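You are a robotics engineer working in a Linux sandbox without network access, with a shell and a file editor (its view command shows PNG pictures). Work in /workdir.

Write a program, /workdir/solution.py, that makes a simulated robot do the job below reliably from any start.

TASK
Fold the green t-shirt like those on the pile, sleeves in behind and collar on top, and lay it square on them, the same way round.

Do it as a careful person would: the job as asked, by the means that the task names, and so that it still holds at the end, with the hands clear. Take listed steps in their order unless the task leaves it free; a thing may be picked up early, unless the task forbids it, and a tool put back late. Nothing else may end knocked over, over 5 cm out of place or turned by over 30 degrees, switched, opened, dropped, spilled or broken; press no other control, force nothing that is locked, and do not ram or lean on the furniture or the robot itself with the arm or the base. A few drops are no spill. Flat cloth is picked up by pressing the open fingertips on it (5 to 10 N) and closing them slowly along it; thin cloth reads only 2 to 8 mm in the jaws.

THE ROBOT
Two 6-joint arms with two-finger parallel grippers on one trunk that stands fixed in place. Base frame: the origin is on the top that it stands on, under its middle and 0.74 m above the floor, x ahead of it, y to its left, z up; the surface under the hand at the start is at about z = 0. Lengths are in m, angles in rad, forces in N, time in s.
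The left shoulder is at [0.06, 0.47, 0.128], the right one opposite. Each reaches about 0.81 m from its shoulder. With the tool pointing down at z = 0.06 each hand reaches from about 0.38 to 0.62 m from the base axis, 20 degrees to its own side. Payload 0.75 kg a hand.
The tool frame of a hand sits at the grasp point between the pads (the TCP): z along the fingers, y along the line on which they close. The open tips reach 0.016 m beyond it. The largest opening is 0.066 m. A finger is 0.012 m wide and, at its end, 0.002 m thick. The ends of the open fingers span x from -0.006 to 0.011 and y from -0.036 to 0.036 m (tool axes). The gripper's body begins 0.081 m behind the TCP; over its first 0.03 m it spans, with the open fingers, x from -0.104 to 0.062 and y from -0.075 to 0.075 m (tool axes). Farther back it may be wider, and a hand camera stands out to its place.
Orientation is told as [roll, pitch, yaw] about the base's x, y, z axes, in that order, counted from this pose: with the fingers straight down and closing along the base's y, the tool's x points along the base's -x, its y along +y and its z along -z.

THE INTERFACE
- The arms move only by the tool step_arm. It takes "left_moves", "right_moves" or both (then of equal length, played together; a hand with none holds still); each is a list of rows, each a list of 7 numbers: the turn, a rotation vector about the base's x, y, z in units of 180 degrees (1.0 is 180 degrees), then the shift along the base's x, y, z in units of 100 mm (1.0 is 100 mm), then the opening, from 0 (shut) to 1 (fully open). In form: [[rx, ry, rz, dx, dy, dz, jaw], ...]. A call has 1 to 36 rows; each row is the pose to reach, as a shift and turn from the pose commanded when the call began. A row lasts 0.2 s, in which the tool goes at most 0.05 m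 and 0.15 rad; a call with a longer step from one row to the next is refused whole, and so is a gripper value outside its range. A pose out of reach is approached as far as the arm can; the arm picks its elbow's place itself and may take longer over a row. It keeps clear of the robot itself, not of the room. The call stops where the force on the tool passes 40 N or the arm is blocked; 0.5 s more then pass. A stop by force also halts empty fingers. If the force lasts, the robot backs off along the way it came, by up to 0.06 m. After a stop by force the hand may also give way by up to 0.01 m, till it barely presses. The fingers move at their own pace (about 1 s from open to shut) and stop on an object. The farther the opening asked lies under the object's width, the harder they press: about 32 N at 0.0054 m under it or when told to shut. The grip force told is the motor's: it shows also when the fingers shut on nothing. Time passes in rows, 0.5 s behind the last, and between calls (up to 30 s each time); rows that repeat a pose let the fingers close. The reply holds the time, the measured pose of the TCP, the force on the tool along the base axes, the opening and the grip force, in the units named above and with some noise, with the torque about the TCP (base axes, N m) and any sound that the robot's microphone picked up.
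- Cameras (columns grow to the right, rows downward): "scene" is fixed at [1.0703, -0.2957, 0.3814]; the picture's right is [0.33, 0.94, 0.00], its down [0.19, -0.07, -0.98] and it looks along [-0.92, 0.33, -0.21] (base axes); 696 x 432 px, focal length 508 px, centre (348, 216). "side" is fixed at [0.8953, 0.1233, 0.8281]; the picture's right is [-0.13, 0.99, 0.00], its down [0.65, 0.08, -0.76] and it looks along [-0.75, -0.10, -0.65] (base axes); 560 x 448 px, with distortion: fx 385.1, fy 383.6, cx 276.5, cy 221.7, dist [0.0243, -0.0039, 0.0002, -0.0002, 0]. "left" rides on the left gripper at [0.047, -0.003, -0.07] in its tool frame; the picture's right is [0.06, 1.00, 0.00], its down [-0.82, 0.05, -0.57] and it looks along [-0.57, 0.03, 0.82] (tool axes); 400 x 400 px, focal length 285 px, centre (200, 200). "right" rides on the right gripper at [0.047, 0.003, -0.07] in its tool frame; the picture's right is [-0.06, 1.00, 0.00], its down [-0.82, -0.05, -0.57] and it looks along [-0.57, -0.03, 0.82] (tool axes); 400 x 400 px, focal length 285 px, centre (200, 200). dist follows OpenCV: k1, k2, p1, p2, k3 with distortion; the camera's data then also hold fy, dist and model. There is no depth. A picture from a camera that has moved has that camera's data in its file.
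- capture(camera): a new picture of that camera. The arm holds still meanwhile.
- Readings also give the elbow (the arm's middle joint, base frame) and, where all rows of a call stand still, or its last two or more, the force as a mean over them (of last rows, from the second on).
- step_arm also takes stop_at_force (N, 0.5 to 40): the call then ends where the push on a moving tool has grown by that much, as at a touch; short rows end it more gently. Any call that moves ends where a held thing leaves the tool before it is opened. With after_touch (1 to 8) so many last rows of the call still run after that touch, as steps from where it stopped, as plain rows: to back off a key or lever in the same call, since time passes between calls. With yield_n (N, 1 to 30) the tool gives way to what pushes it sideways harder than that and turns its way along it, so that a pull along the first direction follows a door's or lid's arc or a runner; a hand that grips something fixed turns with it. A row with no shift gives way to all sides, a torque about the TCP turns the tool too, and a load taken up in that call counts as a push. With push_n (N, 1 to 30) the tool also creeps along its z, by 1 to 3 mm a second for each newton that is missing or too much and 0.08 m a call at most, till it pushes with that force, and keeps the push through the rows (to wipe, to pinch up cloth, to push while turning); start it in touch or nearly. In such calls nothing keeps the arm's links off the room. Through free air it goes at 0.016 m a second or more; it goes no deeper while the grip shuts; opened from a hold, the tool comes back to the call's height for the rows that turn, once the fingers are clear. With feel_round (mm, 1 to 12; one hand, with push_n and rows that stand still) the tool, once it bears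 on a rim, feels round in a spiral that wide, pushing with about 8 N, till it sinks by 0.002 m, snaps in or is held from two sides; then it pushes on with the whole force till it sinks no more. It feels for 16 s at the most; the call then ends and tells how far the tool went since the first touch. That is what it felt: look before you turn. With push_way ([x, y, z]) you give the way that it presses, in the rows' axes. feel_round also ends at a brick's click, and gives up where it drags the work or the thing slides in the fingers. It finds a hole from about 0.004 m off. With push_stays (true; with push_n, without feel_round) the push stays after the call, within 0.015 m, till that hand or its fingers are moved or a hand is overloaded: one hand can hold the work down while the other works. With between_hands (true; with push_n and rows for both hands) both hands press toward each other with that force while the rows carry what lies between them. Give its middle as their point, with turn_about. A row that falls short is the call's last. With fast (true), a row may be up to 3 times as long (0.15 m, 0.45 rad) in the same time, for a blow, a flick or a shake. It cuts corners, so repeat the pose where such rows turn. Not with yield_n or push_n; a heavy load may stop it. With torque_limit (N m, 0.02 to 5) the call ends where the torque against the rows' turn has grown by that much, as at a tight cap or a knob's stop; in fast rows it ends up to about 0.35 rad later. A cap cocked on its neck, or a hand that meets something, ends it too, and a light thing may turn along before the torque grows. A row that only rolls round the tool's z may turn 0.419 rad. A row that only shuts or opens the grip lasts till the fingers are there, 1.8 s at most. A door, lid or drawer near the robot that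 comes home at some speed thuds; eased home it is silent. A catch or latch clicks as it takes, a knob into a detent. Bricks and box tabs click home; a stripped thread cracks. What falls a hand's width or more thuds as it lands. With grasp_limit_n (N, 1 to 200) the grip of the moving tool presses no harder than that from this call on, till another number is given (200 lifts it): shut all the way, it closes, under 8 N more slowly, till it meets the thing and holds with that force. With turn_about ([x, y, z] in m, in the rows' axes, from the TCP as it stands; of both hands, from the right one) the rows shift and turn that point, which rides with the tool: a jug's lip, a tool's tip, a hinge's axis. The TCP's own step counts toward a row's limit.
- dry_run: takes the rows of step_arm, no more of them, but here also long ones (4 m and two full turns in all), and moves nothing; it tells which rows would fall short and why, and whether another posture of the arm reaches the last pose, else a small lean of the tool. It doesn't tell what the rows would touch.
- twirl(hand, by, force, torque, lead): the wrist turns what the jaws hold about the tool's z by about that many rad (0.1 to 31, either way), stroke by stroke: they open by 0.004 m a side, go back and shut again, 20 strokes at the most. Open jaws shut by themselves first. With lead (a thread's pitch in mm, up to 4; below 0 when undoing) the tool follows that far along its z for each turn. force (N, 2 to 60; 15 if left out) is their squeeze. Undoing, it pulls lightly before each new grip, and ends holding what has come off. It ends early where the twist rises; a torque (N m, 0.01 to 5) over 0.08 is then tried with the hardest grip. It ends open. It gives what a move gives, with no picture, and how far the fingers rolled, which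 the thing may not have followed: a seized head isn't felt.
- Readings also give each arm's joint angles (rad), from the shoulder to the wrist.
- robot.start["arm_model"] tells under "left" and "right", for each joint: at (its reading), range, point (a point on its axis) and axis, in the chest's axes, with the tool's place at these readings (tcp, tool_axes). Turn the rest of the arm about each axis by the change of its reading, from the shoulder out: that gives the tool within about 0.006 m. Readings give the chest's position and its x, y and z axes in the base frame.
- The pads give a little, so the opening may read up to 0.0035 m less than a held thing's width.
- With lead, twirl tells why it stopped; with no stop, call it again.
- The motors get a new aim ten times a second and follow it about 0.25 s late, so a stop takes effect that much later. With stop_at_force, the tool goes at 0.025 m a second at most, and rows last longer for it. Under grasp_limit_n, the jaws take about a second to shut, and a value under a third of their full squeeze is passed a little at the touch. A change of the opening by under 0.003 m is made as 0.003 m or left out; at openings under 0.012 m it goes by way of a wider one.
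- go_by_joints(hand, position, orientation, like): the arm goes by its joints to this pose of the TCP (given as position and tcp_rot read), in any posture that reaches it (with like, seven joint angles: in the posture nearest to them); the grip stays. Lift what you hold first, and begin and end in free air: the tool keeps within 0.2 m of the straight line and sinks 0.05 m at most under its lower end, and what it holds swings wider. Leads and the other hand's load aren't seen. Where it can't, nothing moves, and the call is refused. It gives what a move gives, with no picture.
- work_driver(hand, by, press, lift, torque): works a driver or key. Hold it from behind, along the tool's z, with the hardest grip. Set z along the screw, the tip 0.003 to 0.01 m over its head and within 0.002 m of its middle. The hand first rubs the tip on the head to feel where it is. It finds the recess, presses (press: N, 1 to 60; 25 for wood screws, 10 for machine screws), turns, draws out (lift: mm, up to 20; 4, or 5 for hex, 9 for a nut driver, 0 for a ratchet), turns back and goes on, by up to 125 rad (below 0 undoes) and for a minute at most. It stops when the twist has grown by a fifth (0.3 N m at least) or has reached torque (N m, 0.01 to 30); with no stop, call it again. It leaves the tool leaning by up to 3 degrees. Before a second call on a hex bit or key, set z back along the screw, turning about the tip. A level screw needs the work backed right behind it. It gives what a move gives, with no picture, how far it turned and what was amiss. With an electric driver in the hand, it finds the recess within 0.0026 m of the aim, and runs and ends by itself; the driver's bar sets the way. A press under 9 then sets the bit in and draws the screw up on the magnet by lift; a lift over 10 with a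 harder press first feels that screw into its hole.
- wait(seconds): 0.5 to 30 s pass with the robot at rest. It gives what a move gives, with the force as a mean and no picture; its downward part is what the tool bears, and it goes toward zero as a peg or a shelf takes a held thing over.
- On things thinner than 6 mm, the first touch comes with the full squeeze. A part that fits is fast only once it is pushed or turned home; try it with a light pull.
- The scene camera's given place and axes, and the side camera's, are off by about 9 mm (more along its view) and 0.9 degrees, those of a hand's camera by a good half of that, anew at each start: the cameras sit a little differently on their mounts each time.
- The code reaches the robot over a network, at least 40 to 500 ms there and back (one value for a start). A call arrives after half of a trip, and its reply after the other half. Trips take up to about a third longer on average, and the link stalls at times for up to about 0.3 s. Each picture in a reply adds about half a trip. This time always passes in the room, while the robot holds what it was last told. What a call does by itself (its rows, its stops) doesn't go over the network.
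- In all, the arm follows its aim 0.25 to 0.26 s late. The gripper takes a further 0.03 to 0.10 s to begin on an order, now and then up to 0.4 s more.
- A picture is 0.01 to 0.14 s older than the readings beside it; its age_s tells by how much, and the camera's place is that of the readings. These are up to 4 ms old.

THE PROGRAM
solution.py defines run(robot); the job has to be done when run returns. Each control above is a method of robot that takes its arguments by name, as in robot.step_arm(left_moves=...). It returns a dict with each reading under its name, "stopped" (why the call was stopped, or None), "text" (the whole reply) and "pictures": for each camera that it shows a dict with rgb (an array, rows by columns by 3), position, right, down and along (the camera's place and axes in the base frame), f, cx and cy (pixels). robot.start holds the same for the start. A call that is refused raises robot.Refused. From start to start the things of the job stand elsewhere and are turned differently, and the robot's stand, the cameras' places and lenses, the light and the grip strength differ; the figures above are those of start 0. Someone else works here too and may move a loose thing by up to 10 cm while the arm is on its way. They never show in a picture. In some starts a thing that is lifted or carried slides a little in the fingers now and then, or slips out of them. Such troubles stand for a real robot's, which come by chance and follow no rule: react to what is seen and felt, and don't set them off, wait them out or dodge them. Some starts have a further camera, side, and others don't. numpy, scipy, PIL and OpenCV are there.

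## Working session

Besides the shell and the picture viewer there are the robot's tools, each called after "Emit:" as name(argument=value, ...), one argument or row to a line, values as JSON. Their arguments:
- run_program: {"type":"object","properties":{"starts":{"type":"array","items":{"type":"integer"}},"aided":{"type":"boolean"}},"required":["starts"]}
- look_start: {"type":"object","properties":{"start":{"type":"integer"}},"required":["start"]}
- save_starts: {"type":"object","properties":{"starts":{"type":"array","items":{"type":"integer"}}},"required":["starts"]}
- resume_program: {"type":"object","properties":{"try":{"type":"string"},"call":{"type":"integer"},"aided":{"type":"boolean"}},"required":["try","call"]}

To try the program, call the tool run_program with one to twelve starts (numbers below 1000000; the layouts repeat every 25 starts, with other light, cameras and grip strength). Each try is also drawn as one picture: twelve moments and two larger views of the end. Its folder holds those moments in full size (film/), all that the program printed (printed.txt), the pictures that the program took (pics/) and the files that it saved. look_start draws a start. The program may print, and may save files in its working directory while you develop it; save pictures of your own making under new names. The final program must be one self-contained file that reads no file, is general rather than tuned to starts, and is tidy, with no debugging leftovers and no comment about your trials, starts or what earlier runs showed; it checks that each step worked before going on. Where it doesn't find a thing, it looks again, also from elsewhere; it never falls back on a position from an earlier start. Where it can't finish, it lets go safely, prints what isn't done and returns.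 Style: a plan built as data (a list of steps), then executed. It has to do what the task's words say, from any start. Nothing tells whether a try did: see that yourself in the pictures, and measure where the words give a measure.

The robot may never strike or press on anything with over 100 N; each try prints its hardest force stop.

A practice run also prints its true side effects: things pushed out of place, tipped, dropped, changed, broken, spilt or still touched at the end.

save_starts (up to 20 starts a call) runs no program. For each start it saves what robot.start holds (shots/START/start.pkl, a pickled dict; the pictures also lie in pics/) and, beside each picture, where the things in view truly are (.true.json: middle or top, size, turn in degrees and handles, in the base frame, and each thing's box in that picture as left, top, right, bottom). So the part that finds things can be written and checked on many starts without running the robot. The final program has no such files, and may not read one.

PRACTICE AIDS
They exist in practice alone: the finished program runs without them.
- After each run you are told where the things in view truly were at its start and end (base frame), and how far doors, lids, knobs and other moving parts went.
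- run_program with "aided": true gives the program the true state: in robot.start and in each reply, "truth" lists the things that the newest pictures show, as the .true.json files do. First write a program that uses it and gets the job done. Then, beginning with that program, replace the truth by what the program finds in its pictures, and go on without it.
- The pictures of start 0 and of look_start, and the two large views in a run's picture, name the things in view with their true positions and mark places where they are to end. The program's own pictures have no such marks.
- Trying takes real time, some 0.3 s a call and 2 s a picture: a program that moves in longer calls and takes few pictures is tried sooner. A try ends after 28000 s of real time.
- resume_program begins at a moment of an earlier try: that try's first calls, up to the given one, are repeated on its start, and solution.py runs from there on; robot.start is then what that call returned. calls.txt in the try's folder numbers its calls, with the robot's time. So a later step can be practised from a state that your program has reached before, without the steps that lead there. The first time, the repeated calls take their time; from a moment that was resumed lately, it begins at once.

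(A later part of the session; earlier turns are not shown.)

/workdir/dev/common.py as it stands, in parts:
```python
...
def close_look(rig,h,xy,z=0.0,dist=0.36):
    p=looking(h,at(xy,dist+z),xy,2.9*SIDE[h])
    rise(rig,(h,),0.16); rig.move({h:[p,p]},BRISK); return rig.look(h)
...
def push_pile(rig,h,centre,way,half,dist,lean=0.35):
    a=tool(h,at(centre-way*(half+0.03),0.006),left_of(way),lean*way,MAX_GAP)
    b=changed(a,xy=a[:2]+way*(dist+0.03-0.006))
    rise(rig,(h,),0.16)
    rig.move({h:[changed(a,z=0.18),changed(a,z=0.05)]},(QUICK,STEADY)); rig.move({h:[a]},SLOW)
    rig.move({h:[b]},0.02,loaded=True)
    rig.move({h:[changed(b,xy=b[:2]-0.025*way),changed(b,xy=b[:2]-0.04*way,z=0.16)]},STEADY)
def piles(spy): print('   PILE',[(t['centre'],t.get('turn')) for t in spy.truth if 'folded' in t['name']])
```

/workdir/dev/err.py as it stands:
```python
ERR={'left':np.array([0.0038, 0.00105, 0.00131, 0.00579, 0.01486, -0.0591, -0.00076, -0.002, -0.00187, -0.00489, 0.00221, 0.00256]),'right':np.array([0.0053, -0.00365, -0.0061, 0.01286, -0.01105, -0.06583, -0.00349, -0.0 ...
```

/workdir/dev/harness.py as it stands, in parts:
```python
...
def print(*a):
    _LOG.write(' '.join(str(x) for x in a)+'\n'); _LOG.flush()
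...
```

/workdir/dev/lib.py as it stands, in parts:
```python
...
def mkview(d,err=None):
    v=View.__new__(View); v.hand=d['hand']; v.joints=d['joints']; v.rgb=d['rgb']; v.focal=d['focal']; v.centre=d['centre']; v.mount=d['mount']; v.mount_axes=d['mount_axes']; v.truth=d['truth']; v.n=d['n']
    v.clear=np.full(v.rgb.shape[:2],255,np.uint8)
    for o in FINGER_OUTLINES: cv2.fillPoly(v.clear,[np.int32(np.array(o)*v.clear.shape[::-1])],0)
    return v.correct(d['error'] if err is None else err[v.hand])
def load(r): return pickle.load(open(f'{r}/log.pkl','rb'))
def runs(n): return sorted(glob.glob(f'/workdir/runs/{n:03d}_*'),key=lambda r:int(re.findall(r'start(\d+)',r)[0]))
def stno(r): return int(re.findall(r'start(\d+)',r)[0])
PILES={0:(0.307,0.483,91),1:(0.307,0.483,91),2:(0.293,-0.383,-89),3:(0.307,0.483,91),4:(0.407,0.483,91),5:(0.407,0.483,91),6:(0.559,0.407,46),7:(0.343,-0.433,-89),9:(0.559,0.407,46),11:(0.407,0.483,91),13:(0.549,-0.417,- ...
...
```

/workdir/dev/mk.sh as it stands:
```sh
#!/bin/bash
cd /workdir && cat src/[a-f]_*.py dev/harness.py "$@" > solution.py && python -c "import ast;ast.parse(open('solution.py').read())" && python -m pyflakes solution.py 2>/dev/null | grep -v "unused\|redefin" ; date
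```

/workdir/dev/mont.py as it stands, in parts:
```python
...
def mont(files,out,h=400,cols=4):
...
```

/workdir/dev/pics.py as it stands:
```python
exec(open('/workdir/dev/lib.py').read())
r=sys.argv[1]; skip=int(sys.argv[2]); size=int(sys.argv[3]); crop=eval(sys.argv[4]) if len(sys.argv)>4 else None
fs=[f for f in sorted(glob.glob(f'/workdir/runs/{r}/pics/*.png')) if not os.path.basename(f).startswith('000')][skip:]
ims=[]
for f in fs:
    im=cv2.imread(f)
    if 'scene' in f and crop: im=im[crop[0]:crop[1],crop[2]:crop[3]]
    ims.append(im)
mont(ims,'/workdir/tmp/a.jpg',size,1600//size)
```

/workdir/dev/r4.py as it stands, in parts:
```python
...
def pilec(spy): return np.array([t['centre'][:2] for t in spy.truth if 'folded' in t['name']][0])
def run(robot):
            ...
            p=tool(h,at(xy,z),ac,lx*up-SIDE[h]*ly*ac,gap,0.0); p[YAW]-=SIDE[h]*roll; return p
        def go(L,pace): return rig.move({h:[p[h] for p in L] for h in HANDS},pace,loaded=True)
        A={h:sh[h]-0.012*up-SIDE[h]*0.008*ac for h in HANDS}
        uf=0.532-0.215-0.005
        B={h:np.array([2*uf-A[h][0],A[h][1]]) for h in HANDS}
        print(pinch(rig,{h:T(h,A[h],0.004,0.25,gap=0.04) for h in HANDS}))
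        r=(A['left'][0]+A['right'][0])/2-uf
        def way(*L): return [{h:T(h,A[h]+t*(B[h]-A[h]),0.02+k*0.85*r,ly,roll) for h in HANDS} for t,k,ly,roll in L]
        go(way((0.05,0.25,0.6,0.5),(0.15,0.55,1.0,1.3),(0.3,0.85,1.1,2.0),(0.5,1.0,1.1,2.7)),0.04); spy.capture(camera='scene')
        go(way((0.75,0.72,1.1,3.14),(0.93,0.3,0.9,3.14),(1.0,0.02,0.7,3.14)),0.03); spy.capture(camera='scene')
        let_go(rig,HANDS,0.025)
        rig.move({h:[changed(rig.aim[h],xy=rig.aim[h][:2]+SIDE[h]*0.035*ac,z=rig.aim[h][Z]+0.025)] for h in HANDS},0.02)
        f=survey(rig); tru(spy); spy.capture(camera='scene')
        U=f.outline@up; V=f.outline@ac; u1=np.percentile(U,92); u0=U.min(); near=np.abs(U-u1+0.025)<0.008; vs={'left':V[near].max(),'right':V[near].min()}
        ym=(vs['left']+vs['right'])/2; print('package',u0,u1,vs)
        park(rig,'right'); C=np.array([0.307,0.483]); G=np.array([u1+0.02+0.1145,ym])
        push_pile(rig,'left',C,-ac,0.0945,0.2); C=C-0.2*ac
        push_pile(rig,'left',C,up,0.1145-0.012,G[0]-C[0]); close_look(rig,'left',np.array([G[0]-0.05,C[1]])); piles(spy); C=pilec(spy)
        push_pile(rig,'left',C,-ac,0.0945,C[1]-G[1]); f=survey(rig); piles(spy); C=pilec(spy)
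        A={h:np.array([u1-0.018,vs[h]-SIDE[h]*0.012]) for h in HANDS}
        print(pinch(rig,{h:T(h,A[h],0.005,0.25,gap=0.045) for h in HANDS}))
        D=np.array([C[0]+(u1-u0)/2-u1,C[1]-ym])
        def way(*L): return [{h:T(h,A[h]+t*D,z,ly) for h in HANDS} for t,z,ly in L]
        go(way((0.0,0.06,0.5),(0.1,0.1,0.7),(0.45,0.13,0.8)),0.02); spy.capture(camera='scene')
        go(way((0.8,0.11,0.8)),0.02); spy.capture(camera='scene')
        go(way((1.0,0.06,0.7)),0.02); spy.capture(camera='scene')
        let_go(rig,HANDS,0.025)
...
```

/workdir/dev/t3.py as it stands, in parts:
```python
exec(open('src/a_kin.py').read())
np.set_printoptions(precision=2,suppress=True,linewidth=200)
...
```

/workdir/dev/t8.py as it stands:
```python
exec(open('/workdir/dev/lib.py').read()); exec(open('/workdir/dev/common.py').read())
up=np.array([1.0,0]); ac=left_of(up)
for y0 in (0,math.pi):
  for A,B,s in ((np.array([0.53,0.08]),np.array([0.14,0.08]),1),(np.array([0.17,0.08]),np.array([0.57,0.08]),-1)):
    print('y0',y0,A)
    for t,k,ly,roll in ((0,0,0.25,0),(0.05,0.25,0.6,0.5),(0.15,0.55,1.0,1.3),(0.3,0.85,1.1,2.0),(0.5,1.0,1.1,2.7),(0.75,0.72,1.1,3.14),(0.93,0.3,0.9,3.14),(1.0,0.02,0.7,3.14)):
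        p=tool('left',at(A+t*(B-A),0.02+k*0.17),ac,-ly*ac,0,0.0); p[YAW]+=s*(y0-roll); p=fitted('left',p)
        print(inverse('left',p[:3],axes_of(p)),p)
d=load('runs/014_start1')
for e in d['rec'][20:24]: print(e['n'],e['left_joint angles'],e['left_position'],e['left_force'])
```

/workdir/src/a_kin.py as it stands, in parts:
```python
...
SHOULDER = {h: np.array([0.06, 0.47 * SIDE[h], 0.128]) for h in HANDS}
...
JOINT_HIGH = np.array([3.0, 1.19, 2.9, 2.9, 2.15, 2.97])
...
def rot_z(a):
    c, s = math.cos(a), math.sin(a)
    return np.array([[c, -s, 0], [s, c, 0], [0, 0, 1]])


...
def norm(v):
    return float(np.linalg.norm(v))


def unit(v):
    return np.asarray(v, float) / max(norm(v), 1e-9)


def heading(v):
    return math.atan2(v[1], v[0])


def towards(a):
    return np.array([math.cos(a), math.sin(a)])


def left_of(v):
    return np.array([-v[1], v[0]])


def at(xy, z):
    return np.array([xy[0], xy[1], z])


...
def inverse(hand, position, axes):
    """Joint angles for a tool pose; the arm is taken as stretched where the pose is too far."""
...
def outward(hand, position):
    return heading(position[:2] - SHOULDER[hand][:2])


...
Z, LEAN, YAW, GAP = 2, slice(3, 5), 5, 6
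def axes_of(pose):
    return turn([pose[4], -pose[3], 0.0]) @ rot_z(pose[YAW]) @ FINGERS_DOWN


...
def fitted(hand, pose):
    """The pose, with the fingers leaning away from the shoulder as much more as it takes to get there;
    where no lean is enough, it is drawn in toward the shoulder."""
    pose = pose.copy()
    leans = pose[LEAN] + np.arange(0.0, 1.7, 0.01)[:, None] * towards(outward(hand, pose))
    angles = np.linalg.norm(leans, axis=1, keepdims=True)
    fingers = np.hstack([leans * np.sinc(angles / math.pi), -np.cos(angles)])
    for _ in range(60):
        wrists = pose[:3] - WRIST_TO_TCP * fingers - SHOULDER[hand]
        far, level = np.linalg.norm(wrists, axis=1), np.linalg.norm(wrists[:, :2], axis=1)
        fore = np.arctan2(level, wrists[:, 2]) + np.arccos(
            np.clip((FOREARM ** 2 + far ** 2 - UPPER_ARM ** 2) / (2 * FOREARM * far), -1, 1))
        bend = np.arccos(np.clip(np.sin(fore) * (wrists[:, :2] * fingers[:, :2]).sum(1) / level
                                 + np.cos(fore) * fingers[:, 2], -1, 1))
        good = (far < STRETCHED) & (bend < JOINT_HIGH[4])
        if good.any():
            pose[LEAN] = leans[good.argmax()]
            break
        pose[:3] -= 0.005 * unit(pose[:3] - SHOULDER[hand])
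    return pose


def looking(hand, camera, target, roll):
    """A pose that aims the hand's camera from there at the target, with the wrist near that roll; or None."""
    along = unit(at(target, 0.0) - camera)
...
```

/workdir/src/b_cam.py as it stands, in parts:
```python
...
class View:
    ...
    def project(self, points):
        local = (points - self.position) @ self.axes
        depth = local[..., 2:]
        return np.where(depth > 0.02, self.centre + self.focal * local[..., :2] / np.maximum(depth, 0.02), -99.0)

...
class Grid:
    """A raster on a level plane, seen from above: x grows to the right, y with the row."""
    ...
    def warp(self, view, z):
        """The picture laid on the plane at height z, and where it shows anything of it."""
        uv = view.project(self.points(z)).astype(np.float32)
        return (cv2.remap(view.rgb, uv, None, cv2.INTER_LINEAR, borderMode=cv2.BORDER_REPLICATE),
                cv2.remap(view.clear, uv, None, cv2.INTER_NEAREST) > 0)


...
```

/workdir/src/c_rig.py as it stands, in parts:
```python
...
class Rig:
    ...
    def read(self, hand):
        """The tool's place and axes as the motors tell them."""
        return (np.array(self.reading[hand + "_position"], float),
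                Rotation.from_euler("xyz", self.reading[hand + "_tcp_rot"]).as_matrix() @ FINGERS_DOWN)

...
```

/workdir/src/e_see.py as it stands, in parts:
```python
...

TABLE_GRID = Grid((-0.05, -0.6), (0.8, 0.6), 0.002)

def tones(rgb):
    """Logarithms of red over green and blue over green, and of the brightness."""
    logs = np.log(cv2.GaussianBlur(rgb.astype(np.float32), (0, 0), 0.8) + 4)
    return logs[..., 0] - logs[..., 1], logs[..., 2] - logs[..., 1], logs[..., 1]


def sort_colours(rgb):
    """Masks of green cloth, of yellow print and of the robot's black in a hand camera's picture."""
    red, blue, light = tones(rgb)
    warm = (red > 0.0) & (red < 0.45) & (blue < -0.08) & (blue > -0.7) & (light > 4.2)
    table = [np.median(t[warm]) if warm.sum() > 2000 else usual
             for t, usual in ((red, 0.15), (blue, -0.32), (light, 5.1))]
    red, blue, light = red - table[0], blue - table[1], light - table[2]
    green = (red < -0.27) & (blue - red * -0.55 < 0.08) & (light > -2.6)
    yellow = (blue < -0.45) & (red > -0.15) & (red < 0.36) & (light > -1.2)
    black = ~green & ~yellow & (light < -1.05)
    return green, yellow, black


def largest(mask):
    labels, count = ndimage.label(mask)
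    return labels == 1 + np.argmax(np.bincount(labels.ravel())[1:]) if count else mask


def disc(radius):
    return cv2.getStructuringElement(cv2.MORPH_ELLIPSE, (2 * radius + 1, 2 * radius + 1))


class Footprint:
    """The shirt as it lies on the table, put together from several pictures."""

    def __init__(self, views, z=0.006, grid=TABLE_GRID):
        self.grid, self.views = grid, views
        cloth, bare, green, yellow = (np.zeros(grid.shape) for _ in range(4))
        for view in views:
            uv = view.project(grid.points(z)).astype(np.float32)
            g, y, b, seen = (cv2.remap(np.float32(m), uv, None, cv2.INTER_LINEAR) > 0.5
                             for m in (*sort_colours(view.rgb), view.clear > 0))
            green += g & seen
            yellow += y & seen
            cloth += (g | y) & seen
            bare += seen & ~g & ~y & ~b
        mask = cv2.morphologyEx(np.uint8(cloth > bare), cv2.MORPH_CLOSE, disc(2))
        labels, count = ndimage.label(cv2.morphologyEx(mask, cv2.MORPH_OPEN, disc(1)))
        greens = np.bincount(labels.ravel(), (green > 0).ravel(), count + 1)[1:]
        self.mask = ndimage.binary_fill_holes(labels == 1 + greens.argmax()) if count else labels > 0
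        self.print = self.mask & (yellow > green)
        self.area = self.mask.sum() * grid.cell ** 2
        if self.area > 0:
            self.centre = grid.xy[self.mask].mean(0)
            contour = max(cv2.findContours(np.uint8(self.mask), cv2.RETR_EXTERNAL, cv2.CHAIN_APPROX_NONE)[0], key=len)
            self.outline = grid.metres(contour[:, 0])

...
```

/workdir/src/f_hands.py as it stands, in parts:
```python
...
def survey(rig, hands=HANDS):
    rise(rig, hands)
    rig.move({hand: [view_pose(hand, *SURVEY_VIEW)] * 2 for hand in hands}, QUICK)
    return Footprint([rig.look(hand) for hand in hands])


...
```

View /workdir/tmp/a.jpg

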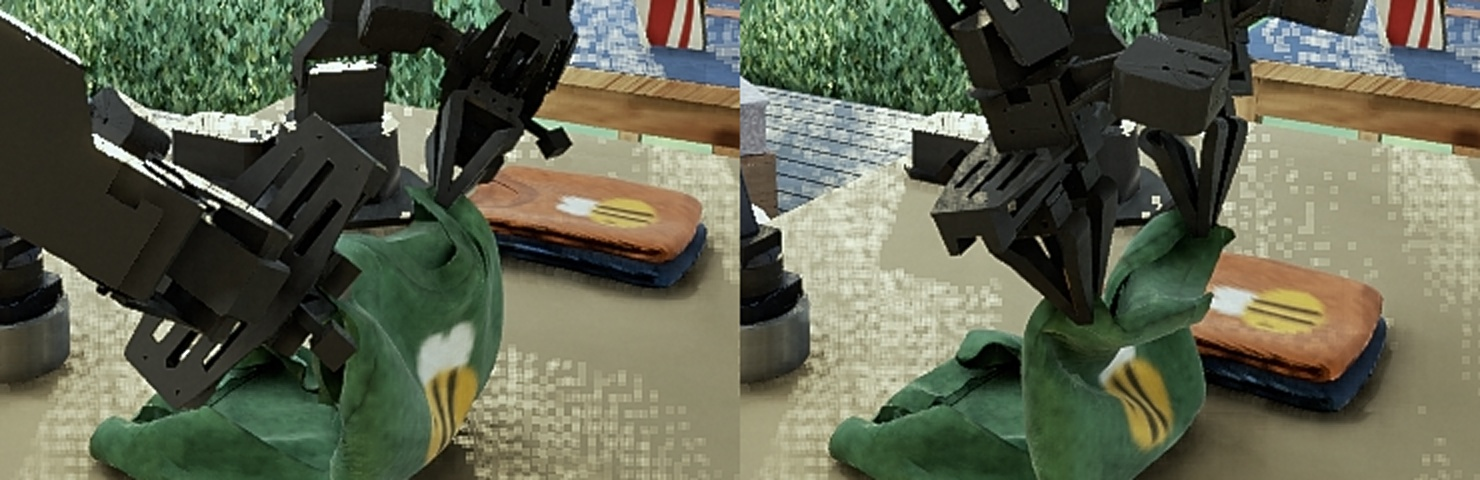

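```bash
cd /workdir; cat > dev/t9.py <<'EOF'
exec(open('/workdir/dev/lib.py').read())
ims=[]
for r in runs(8):
    d=load(r); V=[mkview(v,d['error']) for v in d['views'][:28]]
    x,y,a=PILES[stno(r)]
    best=max(V,key=lambda v:(Grid((x-.1,y-.1),(x+.1,y+.1),0.01).warp(v,0.04)[1].mean()-0.3*norm(v.position[:2]-[x,y])))
    red,blue,light=tones(best.rgb)
    def val(p,z):
        u=np.int32(best.project(at(p,z))); return np.round([t[u[1]-2:u[1]+3,u[0]-2:u[0]+3].mean() for t in (red,blue,light)],2)
    A=rot_z(math.radians(a))[:2,:2]
    warm = (red > 0.0) & (red < 0.45) & (blue < -0.08) & (blue > -0.7) & (light > 4.2)
    tb=np.array([np.median(t[warm]) for t in (red,blue,light)])
    print(stno(r),'table',tb.round(2),'orange',(val([x,y]+A@[0.06,0.02],0.04)-tb).round(2),(val([x,y]+A@[-0.06,0.02],0.04)-tb).round(2),(val([x,y]+A@[0.0,0.08],0.04)-tb).round(2))
    ims.append(best.rgb[...,::-1])
mont(ims,'tmp/a.jpg',400,4)
EOF
python dev/t9.py
```

```text
0 table [ 0.17 -0.27  4.99] orange [ 0.46 -0.27 -0.5 ] [ 0.3  -0.29 -0.04] [ 0.48 -0.31 -0.53]
1 table [ 0.01 -0.19  5.05] orange [ 0.41 -0.28 -0.32] [ 0.35 -0.26 -0.2 ] [ 0.44 -0.28 -0.47]
2 table [ 0.05 -0.19  5.16] orange [ 0.43 -0.3  -0.48] [ 0.34 -0.33 -0.25] [ 0.48 -0.35 -0.58]
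4 table [ 0.12 -0.2   5.04] orange [ 0.45 -0.32 -0.48] [ 0.35 -0.3  -0.22] [ 0.5  -0.34 -0.7 ]
5 table [ 0.13 -0.29  4.88] orange [ 0.46 -0.35 -0.42] [ 0.42 -0.28 -0.34] [ 0.49 -0.36 -0.71]
6 table [ 0.06 -0.17  5.01] orange [ 0.43 -0.29 -0.53] [ 0.39 -0.31 -0.32] [ 0.44 -0.3  -0.54]
7 table [ 0.11 -0.27  5.18] orange [ 0.44 -0.31 -0.34] [ 0.23 -0.3   0.03] [ 0.45 -0.32 -0.35]
9 table [ 0.1  -0.22  5.1 ] orange [ 0.46 -0.29 -0.57] [ 0.25 -0.31 -0.03] [ 0.46 -0.27 -0.57]
11 table [ 0.05 -0.16  5.07] orange [ 0.46 -0.32 -0.53] [ 0.41 -0.28 -0.32] [ 0.44 -0.32 -0.51]
13 table [ 0.12 -0.25  5.1 ] orange [ 0.46 -0.28 -0.58] [ 0.32 -0.28 -0.12] [ 0.48 -0.3  -0.64]
15 table [ 0.15 -0.3   4.96] orange [ 0.49 -0.31 -0.7 ] [ 0.35 -0.28 -0.23] [ 0.51 -0.35 -0.73]
22 table [ 0.09 -0.24  5.1 ] orange [ 0.48 -0.3  -0.73] [ 0.37 -0.3  -0.28] [ 0.44 -0.29 -0.48]
```

View /workdir/tmp/a.jpg

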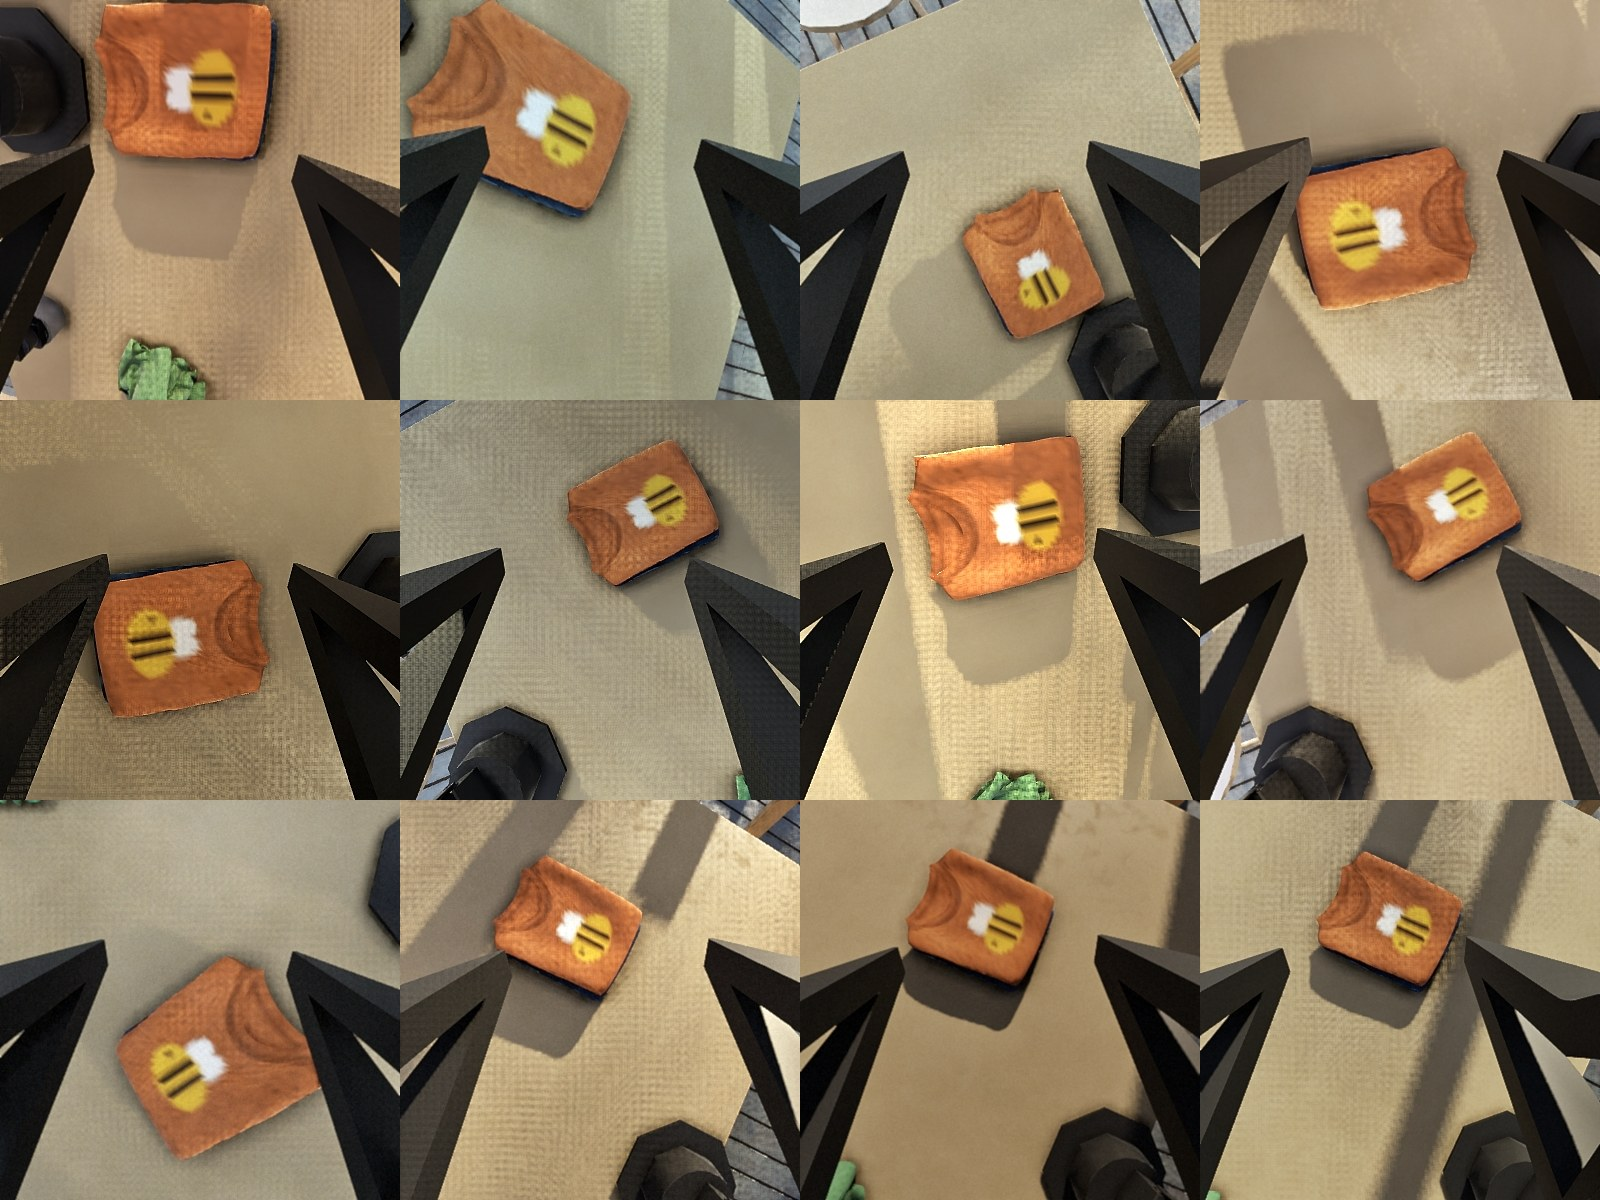

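```bash
cd /workdir; python - <<'EOF'
import re
s=open('src/e_see.py').read()
a=s.index('def sort_colours'); b=s.index('def largest')
s=s[:a]+'''def sort_colours(rgb):
    """Masks of the green cloth, the yellow print, the pile's orange and the bare top in a hand camera's picture."""
    red, blue, light = tones(rgb)
    warm = (red > -0.05) & (red < 0.33) & (blue < -0.08) & (blue > -0.55) & (light > 4.2)
    table = [np.median(t[warm]) if warm.sum() > 2000 else usual
             for t, usual in ((red, 0.12), (blue, -0.25), (light, 5.1))]
    red, blue, light = red - table[0], blue - table[1], light - table[2]
    green = (red < -0.27) & (blue - red * -0.55 < 0.08) & (light > -2.6)
    yellow = (blue < -0.45) & (red > -0.15) & (red < 0.3) & (light > -1.2)
    orange = ~yellow & (red > 0.19) & (blue < -0.12) & (light > -2.0)
    return green, yellow, orange, ~green & ~yellow & ~orange & (light > -1.05)


def votes(views, grid, z):
    """For each cell of the level z, how many pictures show it green, yellow, orange and bare."""
    counts = np.zeros((4, *grid.shape))
    for view in views:
        uv = view.project(grid.points(z)).astype(np.float32)
        for count, mask in zip(counts, sort_colours(view.rgb)):
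            count += cv2.remap(np.float32(mask & (view.clear > 0)), uv, None, cv2.INTER_LINEAR) > 0.5
    return counts


def patch(mask, weight):
    """The connected part of the mask that holds the most weight, without its holes."""
    mask = cv2.morphologyEx(np.uint8(mask), cv2.MORPH_CLOSE, disc(2))
    labels, count = ndimage.label(cv2.morphologyEx(mask, cv2.MORPH_OPEN, disc(1)))
    weights = np.bincount(labels.ravel(), weight.ravel(), count + 1)[1:]
    return ndimage.binary_fill_holes(labels == 1 + weights.argmax()) if count and weights.max() > 0 else labels < 0


'''+s[s.index('def disc'):]
a=s.index('        cloth, bare, green, yellow ='); b=s.index('        self.print =')
s=s[:a]+'''        green, yellow, orange, bare = votes(views, grid, z)
        self.mask = patch(green + yellow > bare + orange, green > 0)
'''+s[b:]
s=s.replace('TABLE_GRID = Grid((-0.05, -0.6), (0.8, 0.6), 0.002)','TABLE_GRID = Grid((-0.05, -0.72), (0.84, 0.72), 0.002)')
s+='''

PILE_HEIGHT, PILE_HALF = 0.042, np.array([0.1145, 0.0945])


def find_pile(views, z=PILE_HEIGHT - 0.004, grid=TABLE_GRID):
    """The pile's middle and the heading of its collar end; None if the pictures don't show it well enough."""
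    green, yellow, orange, bare = votes(views, grid, z)
    mask = patch(orange + yellow > bare + green, orange > 0)
    emblem = mask & (yellow > orange)
    if not 0.7 < mask.sum() * grid.cell ** 2 / (4 * PILE_HALF.prod()) < 1.15 or emblem.sum() < 100:
        return None
    points = grid.xy[mask]
    rough = heading(points.mean(0) - grid.xy[emblem].mean(0))
    boxes = []
    for angle in rough + np.radians(np.arange(-35, 35, 0.5)):
        axes = np.array([towards(angle), left_of(towards(angle))])
        low, high = np.percentile(points[::3] @ axes.T, (1.5, 98.5), axis=0)
        boxes.append((np.prod(high - low), *((low + high) / 2 @ axes), angle))
    return np.array(min(boxes)[1:])
'''
open('src/e_see.py','w').write(s)
s=open('src/a_kin.py').read()
s=s.replace('''        pose[:3] -= 0.005 * unit(pose[:3] - SHOULDER[hand])
    return pose
''','''        pose[:3] -= 0.005 * unit(pose[:3] - SHOULDER[hand])
    plain = np.r_[pose[:YAW], outward(hand, pose), 0.0]
    middle = plain[YAW] + inverse(hand, pose[:3], axes_of(plain))[5]
    pose[YAW] = np.clip(pose[YAW], middle - JOINT_HIGH[5], middle + JOINT_HIGH[5])
    return pose
''')
s=s.replace('''    where no lean is enough, it is drawn in toward the shoulder."""''','''    where no lean is enough, it is drawn in toward the shoulder. The yaw is kept within the wrist's range."""''')
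open('src/a_kin.py','w').write(s)
EOF
cat > dev/t9.py <<'EOF'
exec(open('/workdir/dev/lib.py').read())
import time
for r in runs(8):
    d=load(r); V=[mkview(v,d['error']) for v in d['views'][:28]]
    t=[t for v in V for t in (v.truth or []) if 'folded' in t['name'] and t['centre'][2]>0.02][0]
    t0=time.time(); p=find_pile(V); print(stno(r),t['centre'],PILES[stno(r)][2],p[:2],round(math.degrees(p[2]),1),((p[:2]-t['centre'][:2])*1000).round(0),round(time.time()-t0,1))
EOF
python dev/t9.py; python dev/t8.py | head -18
```

```text
0 [0.307, 0.483, 0.031] 91 [0.308 0.484] 182.7 [1. 1.] 0.8
1 [0.307, 0.483, 0.031] 91 [0.308 0.483] -177.9 [ 1. -0.] 0.8
2 [0.293, -0.383, 0.031] -89 [ 0.287 -0.382] 1.9 [-6.  1.] 0.9
4 [0.407, 0.483, 0.031] 91 [0.417 0.477] 180.9 [10. -6.] 0.9
5 [0.407, 0.483, 0.031] 91 [0.411 0.482] -179.2 [ 4. -1.] 0.7
6 [0.559, 0.407, 0.031] 46 [0.552 0.404] 135.8 [-7. -3.] 0.8
7 [0.343, -0.433, 0.031] -89 [ 0.334 -0.436] 3.6 [-9. -3.] 0.9
9 [0.559, 0.407, 0.031] 46 [0.553 0.406] 135.3 [-6. -1.] 0.8
11 [0.407, 0.483, 0.031] 91 [0.408 0.483] 182.2 [1. 0.] 0.8
13 [0.549, -0.417, 0.031] -44 [ 0.543 -0.423] 45.1 [-6. -6.] 0.8
15 [0.549, -0.417, 0.031] -44 [ 0.539 -0.415] 46.7 [-10.   2.] 0.8
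22 [0.549, -0.417, 0.031] -44 [ 0.554 -0.411] 46.5 [5. 6.] 0.7
y0 0 [0.53 0.08]
[-0.621  0.951  0.7   -0.208  1.348 -0.59 ] [ 0.53   0.084  0.036  0.    -0.25   0.     0.   ]
[-0.537  0.682  1.166 -0.597  1.043  0.205] [ 0.511  0.089  0.076  0.    -0.6   -0.5    0.   ]
[-0.468  0.486  1.551 -1.177  0.949  1.499] [ 0.472  0.093  0.122  0.    -1.    -1.3    0.   ]
[-0.51   0.272  1.778 -1.317  0.933  2.27 ] [ 0.413  0.094  0.172  0.    -1.1   -2.     0.   ]
[-0.623  0.04   2.007 -1.346  0.837  2.935] [ 0.335  0.094  0.197  0.    -1.1   -2.7    0.   ]
[-0.839 -0.084  2.347 -1.695  0.644  2.97 ] [ 0.238  0.094  0.15   0.    -1.1   -2.429  0.   ]
[-1.118 -0.043  2.462 -1.901  0.37   2.97 ] [ 0.167  0.093  0.081  0.    -0.9   -2.325  0.   ]
[-1.262  0.058  2.415 -1.608  0.197  2.97 ] [ 0.14   0.09   0.036  0.    -0.7   -2.693  0.   ]
y0 0 [0.17 0.08]
[-1.255  0.19   2.032 -0.122  0.685 -1.17 ] [ 0.17   0.084  0.036  0.    -0.25   0.     0.   ]
[-1.119  0.01   2.232 -0.641  0.425 -1.093] [ 0.19   0.089  0.076  0.    -0.6    0.5    0.   ]
[-0.886 -0.048  2.35  -1.633  0.562 -0.812] [ 0.23   0.093  0.122  0.    -1.     1.3    0.   ]
[-0.71  -0.021  2.181 -1.49   0.745 -1.623] [ 0.29   0.094  0.172  0.    -1.1    2.     0.   ]
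[-0.567  0.126  1.893 -1.309  0.892 -2.484] [ 0.37   0.094  0.197  0.    -1.1    2.7    0.   ]
[-0.449  0.453  1.57  -1.281  0.993 -2.884] [ 0.47   0.094  0.15   0.    -1.1    3.14   0.   ]
[-0.43   0.748  1.169 -0.984  1.026 -2.97 ] [ 0.542  0.093  0.081  0.    -0.9    2.996  0.   ]
[-0.457  0.932  0.874 -0.706  1.099 -2.97 ] [ 0.57   0.09   0.036  0.    -0.7    2.769  0.   ]
```

```bash
cd /workdir; python - <<'EOF'
s=open('dev/r4.py').read()
s=s.replace("go(way((0.05,0.25,0.6,0.5),(0.15,0.55,1.0,1.3),(0.3,0.85,1.1,2.0),(0.5,1.0,1.1,2.7)),0.04)","go(way((0.05,0.25,0.55,0.5),(0.15,0.55,0.8,1.2),(0.3,0.85,0.8,1.9),(0.5,1.0,0.8,2.3)),0.04)")
s=s.replace("go(way((0.75,0.72,1.1,3.14),(0.93,0.3,0.9,3.14),(1.0,0.02,0.7,3.14)),0.03)","go(way((0.75,0.72,0.7,2.6),(0.93,0.3,0.55,2.8),(1.0,0.02,0.5,2.8)),0.03)")
s=s.replace("close_look(rig,'left',np.array([G[0]-0.05,C[1]])); piles(spy); C=pilec(spy)","C=find_pile([close_look(rig,'left',np.array([G[0]-0.02,C[1]]),0.04)]); print(C); C=C[:2]")
s=s.replace("f=survey(rig); piles(spy); C=pilec(spy)","f=survey(rig); piles(spy); C=find_pile(f.views); print(C); C=C[:2]")
open('dev/r4.py','w').write(s)
s=open('dev/common.py').read()
s=s.replace("way*(half+0.03),0.006)","way*(half+0.03),0.012)")
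open('dev/common.py','w').write(s)
EOF
dev/mk.sh dev/common.py dev/err.py dev/r4.py
```

```text
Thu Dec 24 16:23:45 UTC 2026
```

Emit:
resume_program(
  try="008_start1",
  call=122,
  aided=true,
)

```text
start 1: the program ran to its end; ended at 319 s after 50 calls; force stops 1, the hardest at 40 N; side effects: shirt pile was pushed out of place; picture: runs/015_start1/film.png
truly, at the start (base frame, m): green t-shirt middle [0.286, -0.086, 0.029], its own corners (two of the hem, then the upper outer ends) [[0.332, -0.066, 0.001], [0.284, -0.074, 0.001], [0.219, -0.019, 0.002], [0.325, -0.181, 0.005]], the middle of its top edge [0.24, -0.118, 0.002], 22% lying open
truly, at the end (base frame, m): green t-shirt middle [0.469, 0.004, 0.055], its own corners (two of the hem, then the upper outer ends) [[0.408, -0.025, 0.05], [0.413, 0.073, 0.051], [0.507, 0.051, 0.047], [0.458, -0.087, 0.054]], the middle of its top edge [0.366, 0.027, 0.045], 30% lying open; folded t-shirt middle [0.464, 0.008, 0.031], turned 95.0 degrees; folded t-shirt middle [0.457, 0.021, 0.01], turned 93.0 degrees
```

```bash
cd /workdir; grep -v "off(mm)" runs/015_start1/log.txt | cut -c1-220 | tail -62;  python dev/pics.py 015_start1 2 400 "(120,432,150,696)"
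```

```text
  #11 [87s t=248.3] step_arm rows=3 {} stop=None | l [0.1063, 0.1113, 0.0564] F[0.3, -3.8, -2.0] gap 0.0252 | r [0.1408, -0.1291, 0.048] F[0.0, 2.5, -1.3] gap 0.0247
  #12 [91s t=249.5] step_arm rows=2 {} stop=None | l [0.1061, 0.1163, 0.1121] F[0.2, -0.6, -0.9] gap 0.0252 | r [0.1416, -0.1329, 0.1068] F[0.8, 0.7, -2.7] gap 0.0247
  #13 [93s t=251.6] step_arm rows=6 {'fast': True} stop=None | l [0.3449, 0.1552, 0.4889] F[0.3, -0.2, 1.5] gap 0.0655 | r [0.3467, -0.1603, 0.4816] F[-2.2, -3.0, -5.3] gap 0.0661
   TRUTH [[0.169, -0.033, 0.012], [0.163, 0.068, 0.008], [0.256, 0.042, 0.005], [0.203, -0.08, 0.019]] [0.105, 0.034, 0.002] 0.29 0.047
package 0.09000000000000001 0.304 {'left': np.float64(0.1060000000000001), 'right': np.float64(-0.09399999999999997)}
  #17 [97s t=255.9] step_arm rows=14 {'fast': True} stop=None | r [0.3298, -0.4437, 0.2793] F[1.5, 0.7, 1.1] gap 0.0661
  #18 [100s t=260.7] step_arm rows=21 {'fast': True} stop=None | l [0.3094, 0.6125, 0.0566] F[-0.4, 0.3, 0.1] gap 0.0655
  #19 [101s t=261.8] step_arm rows=2 {} stop=None | l [0.3096, 0.6128, 0.0316] F[-0.2, 0.6, 1.8] gap 0.0655
  #20 [105s t=264.7] step_arm rows=12 {} stop=stopped in row 11 (left hand): the force on the tool passed its limit at 40 N (the readings are from after the stop); the commanded pose is now the measured one | l [0.3108, 
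      TEXT ['stops so far: 1, the hardest at 40 N', 'stopped in row 11 (left hand): the force on the tool passed its limit at 40 N (the readings are from after the stop); the commanded pose is now the measured one']
      ENDED stopped in row 11 (left hand): the force on the tool passed its limit at 40 N (the readings are from after the stop); the commanded pose is now the measured one None
  #21 [106s t=266.4] step_arm rows=5 {} stop=None | l [0.3115, 0.4269, 0.1566] F[0.1, 0.0, -1.6] gap 0.0655
      TEXT ['stops so far: 1, the hardest at 40 N']
  #22 [108s t=269.1] step_arm rows=10 {'fast': True} stop=None | l [0.1697, 0.2811, 0.0569] F[0.4, -0.5, 1.4] gap 0.0655
      TEXT ['stops so far: 1, the hardest at 40 N']
  #23 [108s t=270.1] step_arm rows=2 {} stop=None | l [0.1687, 0.2812, 0.0297] F[0.2, -0.7, 2.1] gap 0.0655
      TEXT ['stops so far: 1, the hardest at 40 N']
  #24 [111s t=272.4] step_arm rows=8 {} stop=None | l [0.3189, 0.2815, 0.0247] F[-1.9, 1.4, 0.9] gap 0.0655
      TEXT ['stops so far: 1, the hardest at 40 N']
  #25 [113s t=274.1] step_arm rows=5 {} stop=None | l [0.284, 0.2818, 0.1523] F[0.2, 0.1, -2.7] gap 0.0655
      TEXT ['stops so far: 1, the hardest at 40 N']
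  #26 [115s t=278.6] step_arm rows=19 {'fast': True} stop=None | l [0.4203, 0.2778, 0.3163] F[-2.5, 1.5, -2.4] gap 0.0655
      TEXT ['stops so far: 1, the hardest at 40 N']
[ 0.444  0.303 -3.168]
  #28 [118s t=281.7] step_arm rows=11 {'fast': True} stop=None | l [0.4467, 0.431, 0.0566] F[0.4, 0.9, 1.0] gap 0.0655
      TEXT ['stops so far: 1, the hardest at 40 N']
  #29 [118s t=282.8] step_arm rows=2 {} stop=None | l [0.4472, 0.4314, 0.0308] F[0.5, -0.6, 2.0] gap 0.0655
      TEXT ['stops so far: 1, the hardest at 40 N']
  #30 [123s t=286.9] step_arm rows=17 {} stop=None | l [0.4576, 0.1212, 0.0312] F[-3.7, 7.2, 9.7] gap 0.0657
      TEXT ['stops so far: 1, the hardest at 40 N']
  #31 [124s t=288.6] step_arm rows=5 {} stop=None | l [0.4445, 0.1476, 0.1417] F[1.8, -0.1, -1.5] gap 0.0655
      TEXT ['stops so far: 1, the hardest at 40 N']
  #32 [126s t=292.1] step_arm rows=14 {'fast': True} stop=None | l [0.3453, 0.1596, 0.4942] F[-2.0, 3.5, -5.5] gap 0.0655 | r [0.3488, -0.1654, 0.4804] F[-2.1, -2.7, -4.9] gap 0.0661
      TEXT ['stops so far: 1, the hardest at 40 N']
   PILE []
[ 0.464  0.011 -3.044]
  #35 [130s t=296.4] step_arm rows=15 {'fast': True} stop=None | l [0.2867, 0.0947, 0.0595] F[-0.7, -0.7, 0.7] gap 0.0443 | r [0.2877, -0.0937, 0.0488] F[0.0, -0.3, 1.7] gap 0.045
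      TEXT ['stops so far: 1, the hardest at 40 N']
  #36 [135s t=297.4] step_arm rows=2 {} stop=None | l [0.2865, 0.0948, 0.0307] F[0.0, -0.5, 2.5] gap 0.0443 | r [0.2872, -0.0944, 0.0225] F[0.0, 0.5, 2.0] gap 0.045
      TEXT ['stops so far: 1, the hardest at 40 N']
  #37 [151s t=299.7] step_arm rows=5 {'push_n': 7} stop=None | l [0.2859, 0.0871, 0.0243] F[-0.2, -2.9, 8.7] gap 0.0077 | r [0.2861, -0.0889, 0.022] F[1.1, 3.6, 8.5] gap 0.0067
      TEXT ['stops so far: 1, the hardest at 40 N']
True
  #38 [177s t=303.2] step_arm rows=14 {} stop=None | l [0.3988, 0.1053, 0.1347] F[-2.7, -1.6, 0.2] gap 0.0067 | r [0.3947, -0.0938, 0.1276] F[-3.5, 3.0, -0.3] gap 0.0056
      TEXT ['stops so far: 1, the hardest at 40 N']
  #40 [193s t=305.1] step_arm rows=5 {} stop=None | l [0.4938, 0.104, 0.1137] F[-3.9, -1.2, -0.2] gap 0.0067 | r [0.4878, -0.0907, 0.106] F[-4.3, 0.4, -0.4] gap 0.0056
      TEXT ['stops so far: 1, the hardest at 40 N']
  #42 [206s t=306.8] step_arm rows=4 {} stop=None | l [0.5452, 0.1024, 0.0669] F[-6.4, 1.7, 1.1] gap 0.0067 | r [0.5412, -0.087, 0.0615] F[-6.6, -1.5, 3.5] gap 0.0056
      TEXT ['stops so far: 1, the hardest at 40 N']
  #44 [215s t=308.1] step_arm rows=1 {} stop=None | l [0.5507, 0.1099, 0.0655] F[-2.6, 1.1, 0.8] gap 0.0247 | r [0.5491, -0.0977, 0.0573] F[-2.4, -1.0, 1.0] gap 0.0247
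      TEXT ['stops so far: 1, the hardest at 40 N']
  #45 [221s t=309.4] step_arm rows=3 {} stop=None | l [0.5544, 0.1475, 0.0748] F[5.8, -2.3, -0.2] gap 0.0247 | r [0.5513, -0.1317, 0.0667] F[6.3, 1.7, -1.9] gap 0.0247
      TEXT ['stops so far: 1, the hardest at 40 N']
  #46 [225s t=310.8] step_arm rows=3 {} stop=None | l [0.5542, 0.146, 0.1545] F[1.1, -1.5, -1.2] gap 0.0247 | r [0.5516, -0.1308, 0.146] F[2.0, 0.6, -1.3] gap 0.0247
      TEXT ['stops so far: 1, the hardest at 40 N']
  #47 [227s t=312.6] step_arm rows=5 {'fast': True} stop=None | r [0.332, -0.4446, 0.2888] F[1.3, 0.2, 1.5] gap 0.0661
      TEXT ['stops so far: 1, the hardest at 40 N']
  #48 [230s t=318.1] step_arm rows=23 {'fast': True} stop=None | l [0.4148, 0.0048, 0.3358] F[-2.2, 2.9, -2.1] gap 0.0637
      TEXT ['stops so far: 1, the hardest at 40 N']
   TRUTH [[0.408, -0.025, 0.05], [0.413, 0.073, 0.051], [0.507, 0.051, 0.047], [0.458, -0.087, 0.054]] [0.366, 0.027, 0.045] 0.3 0.094
   PILE [([0.464, 0.008, 0.031], None), ([0.457, 0.021, 0.01], None)]
Thu Dec 24 16:27:50 2026
```

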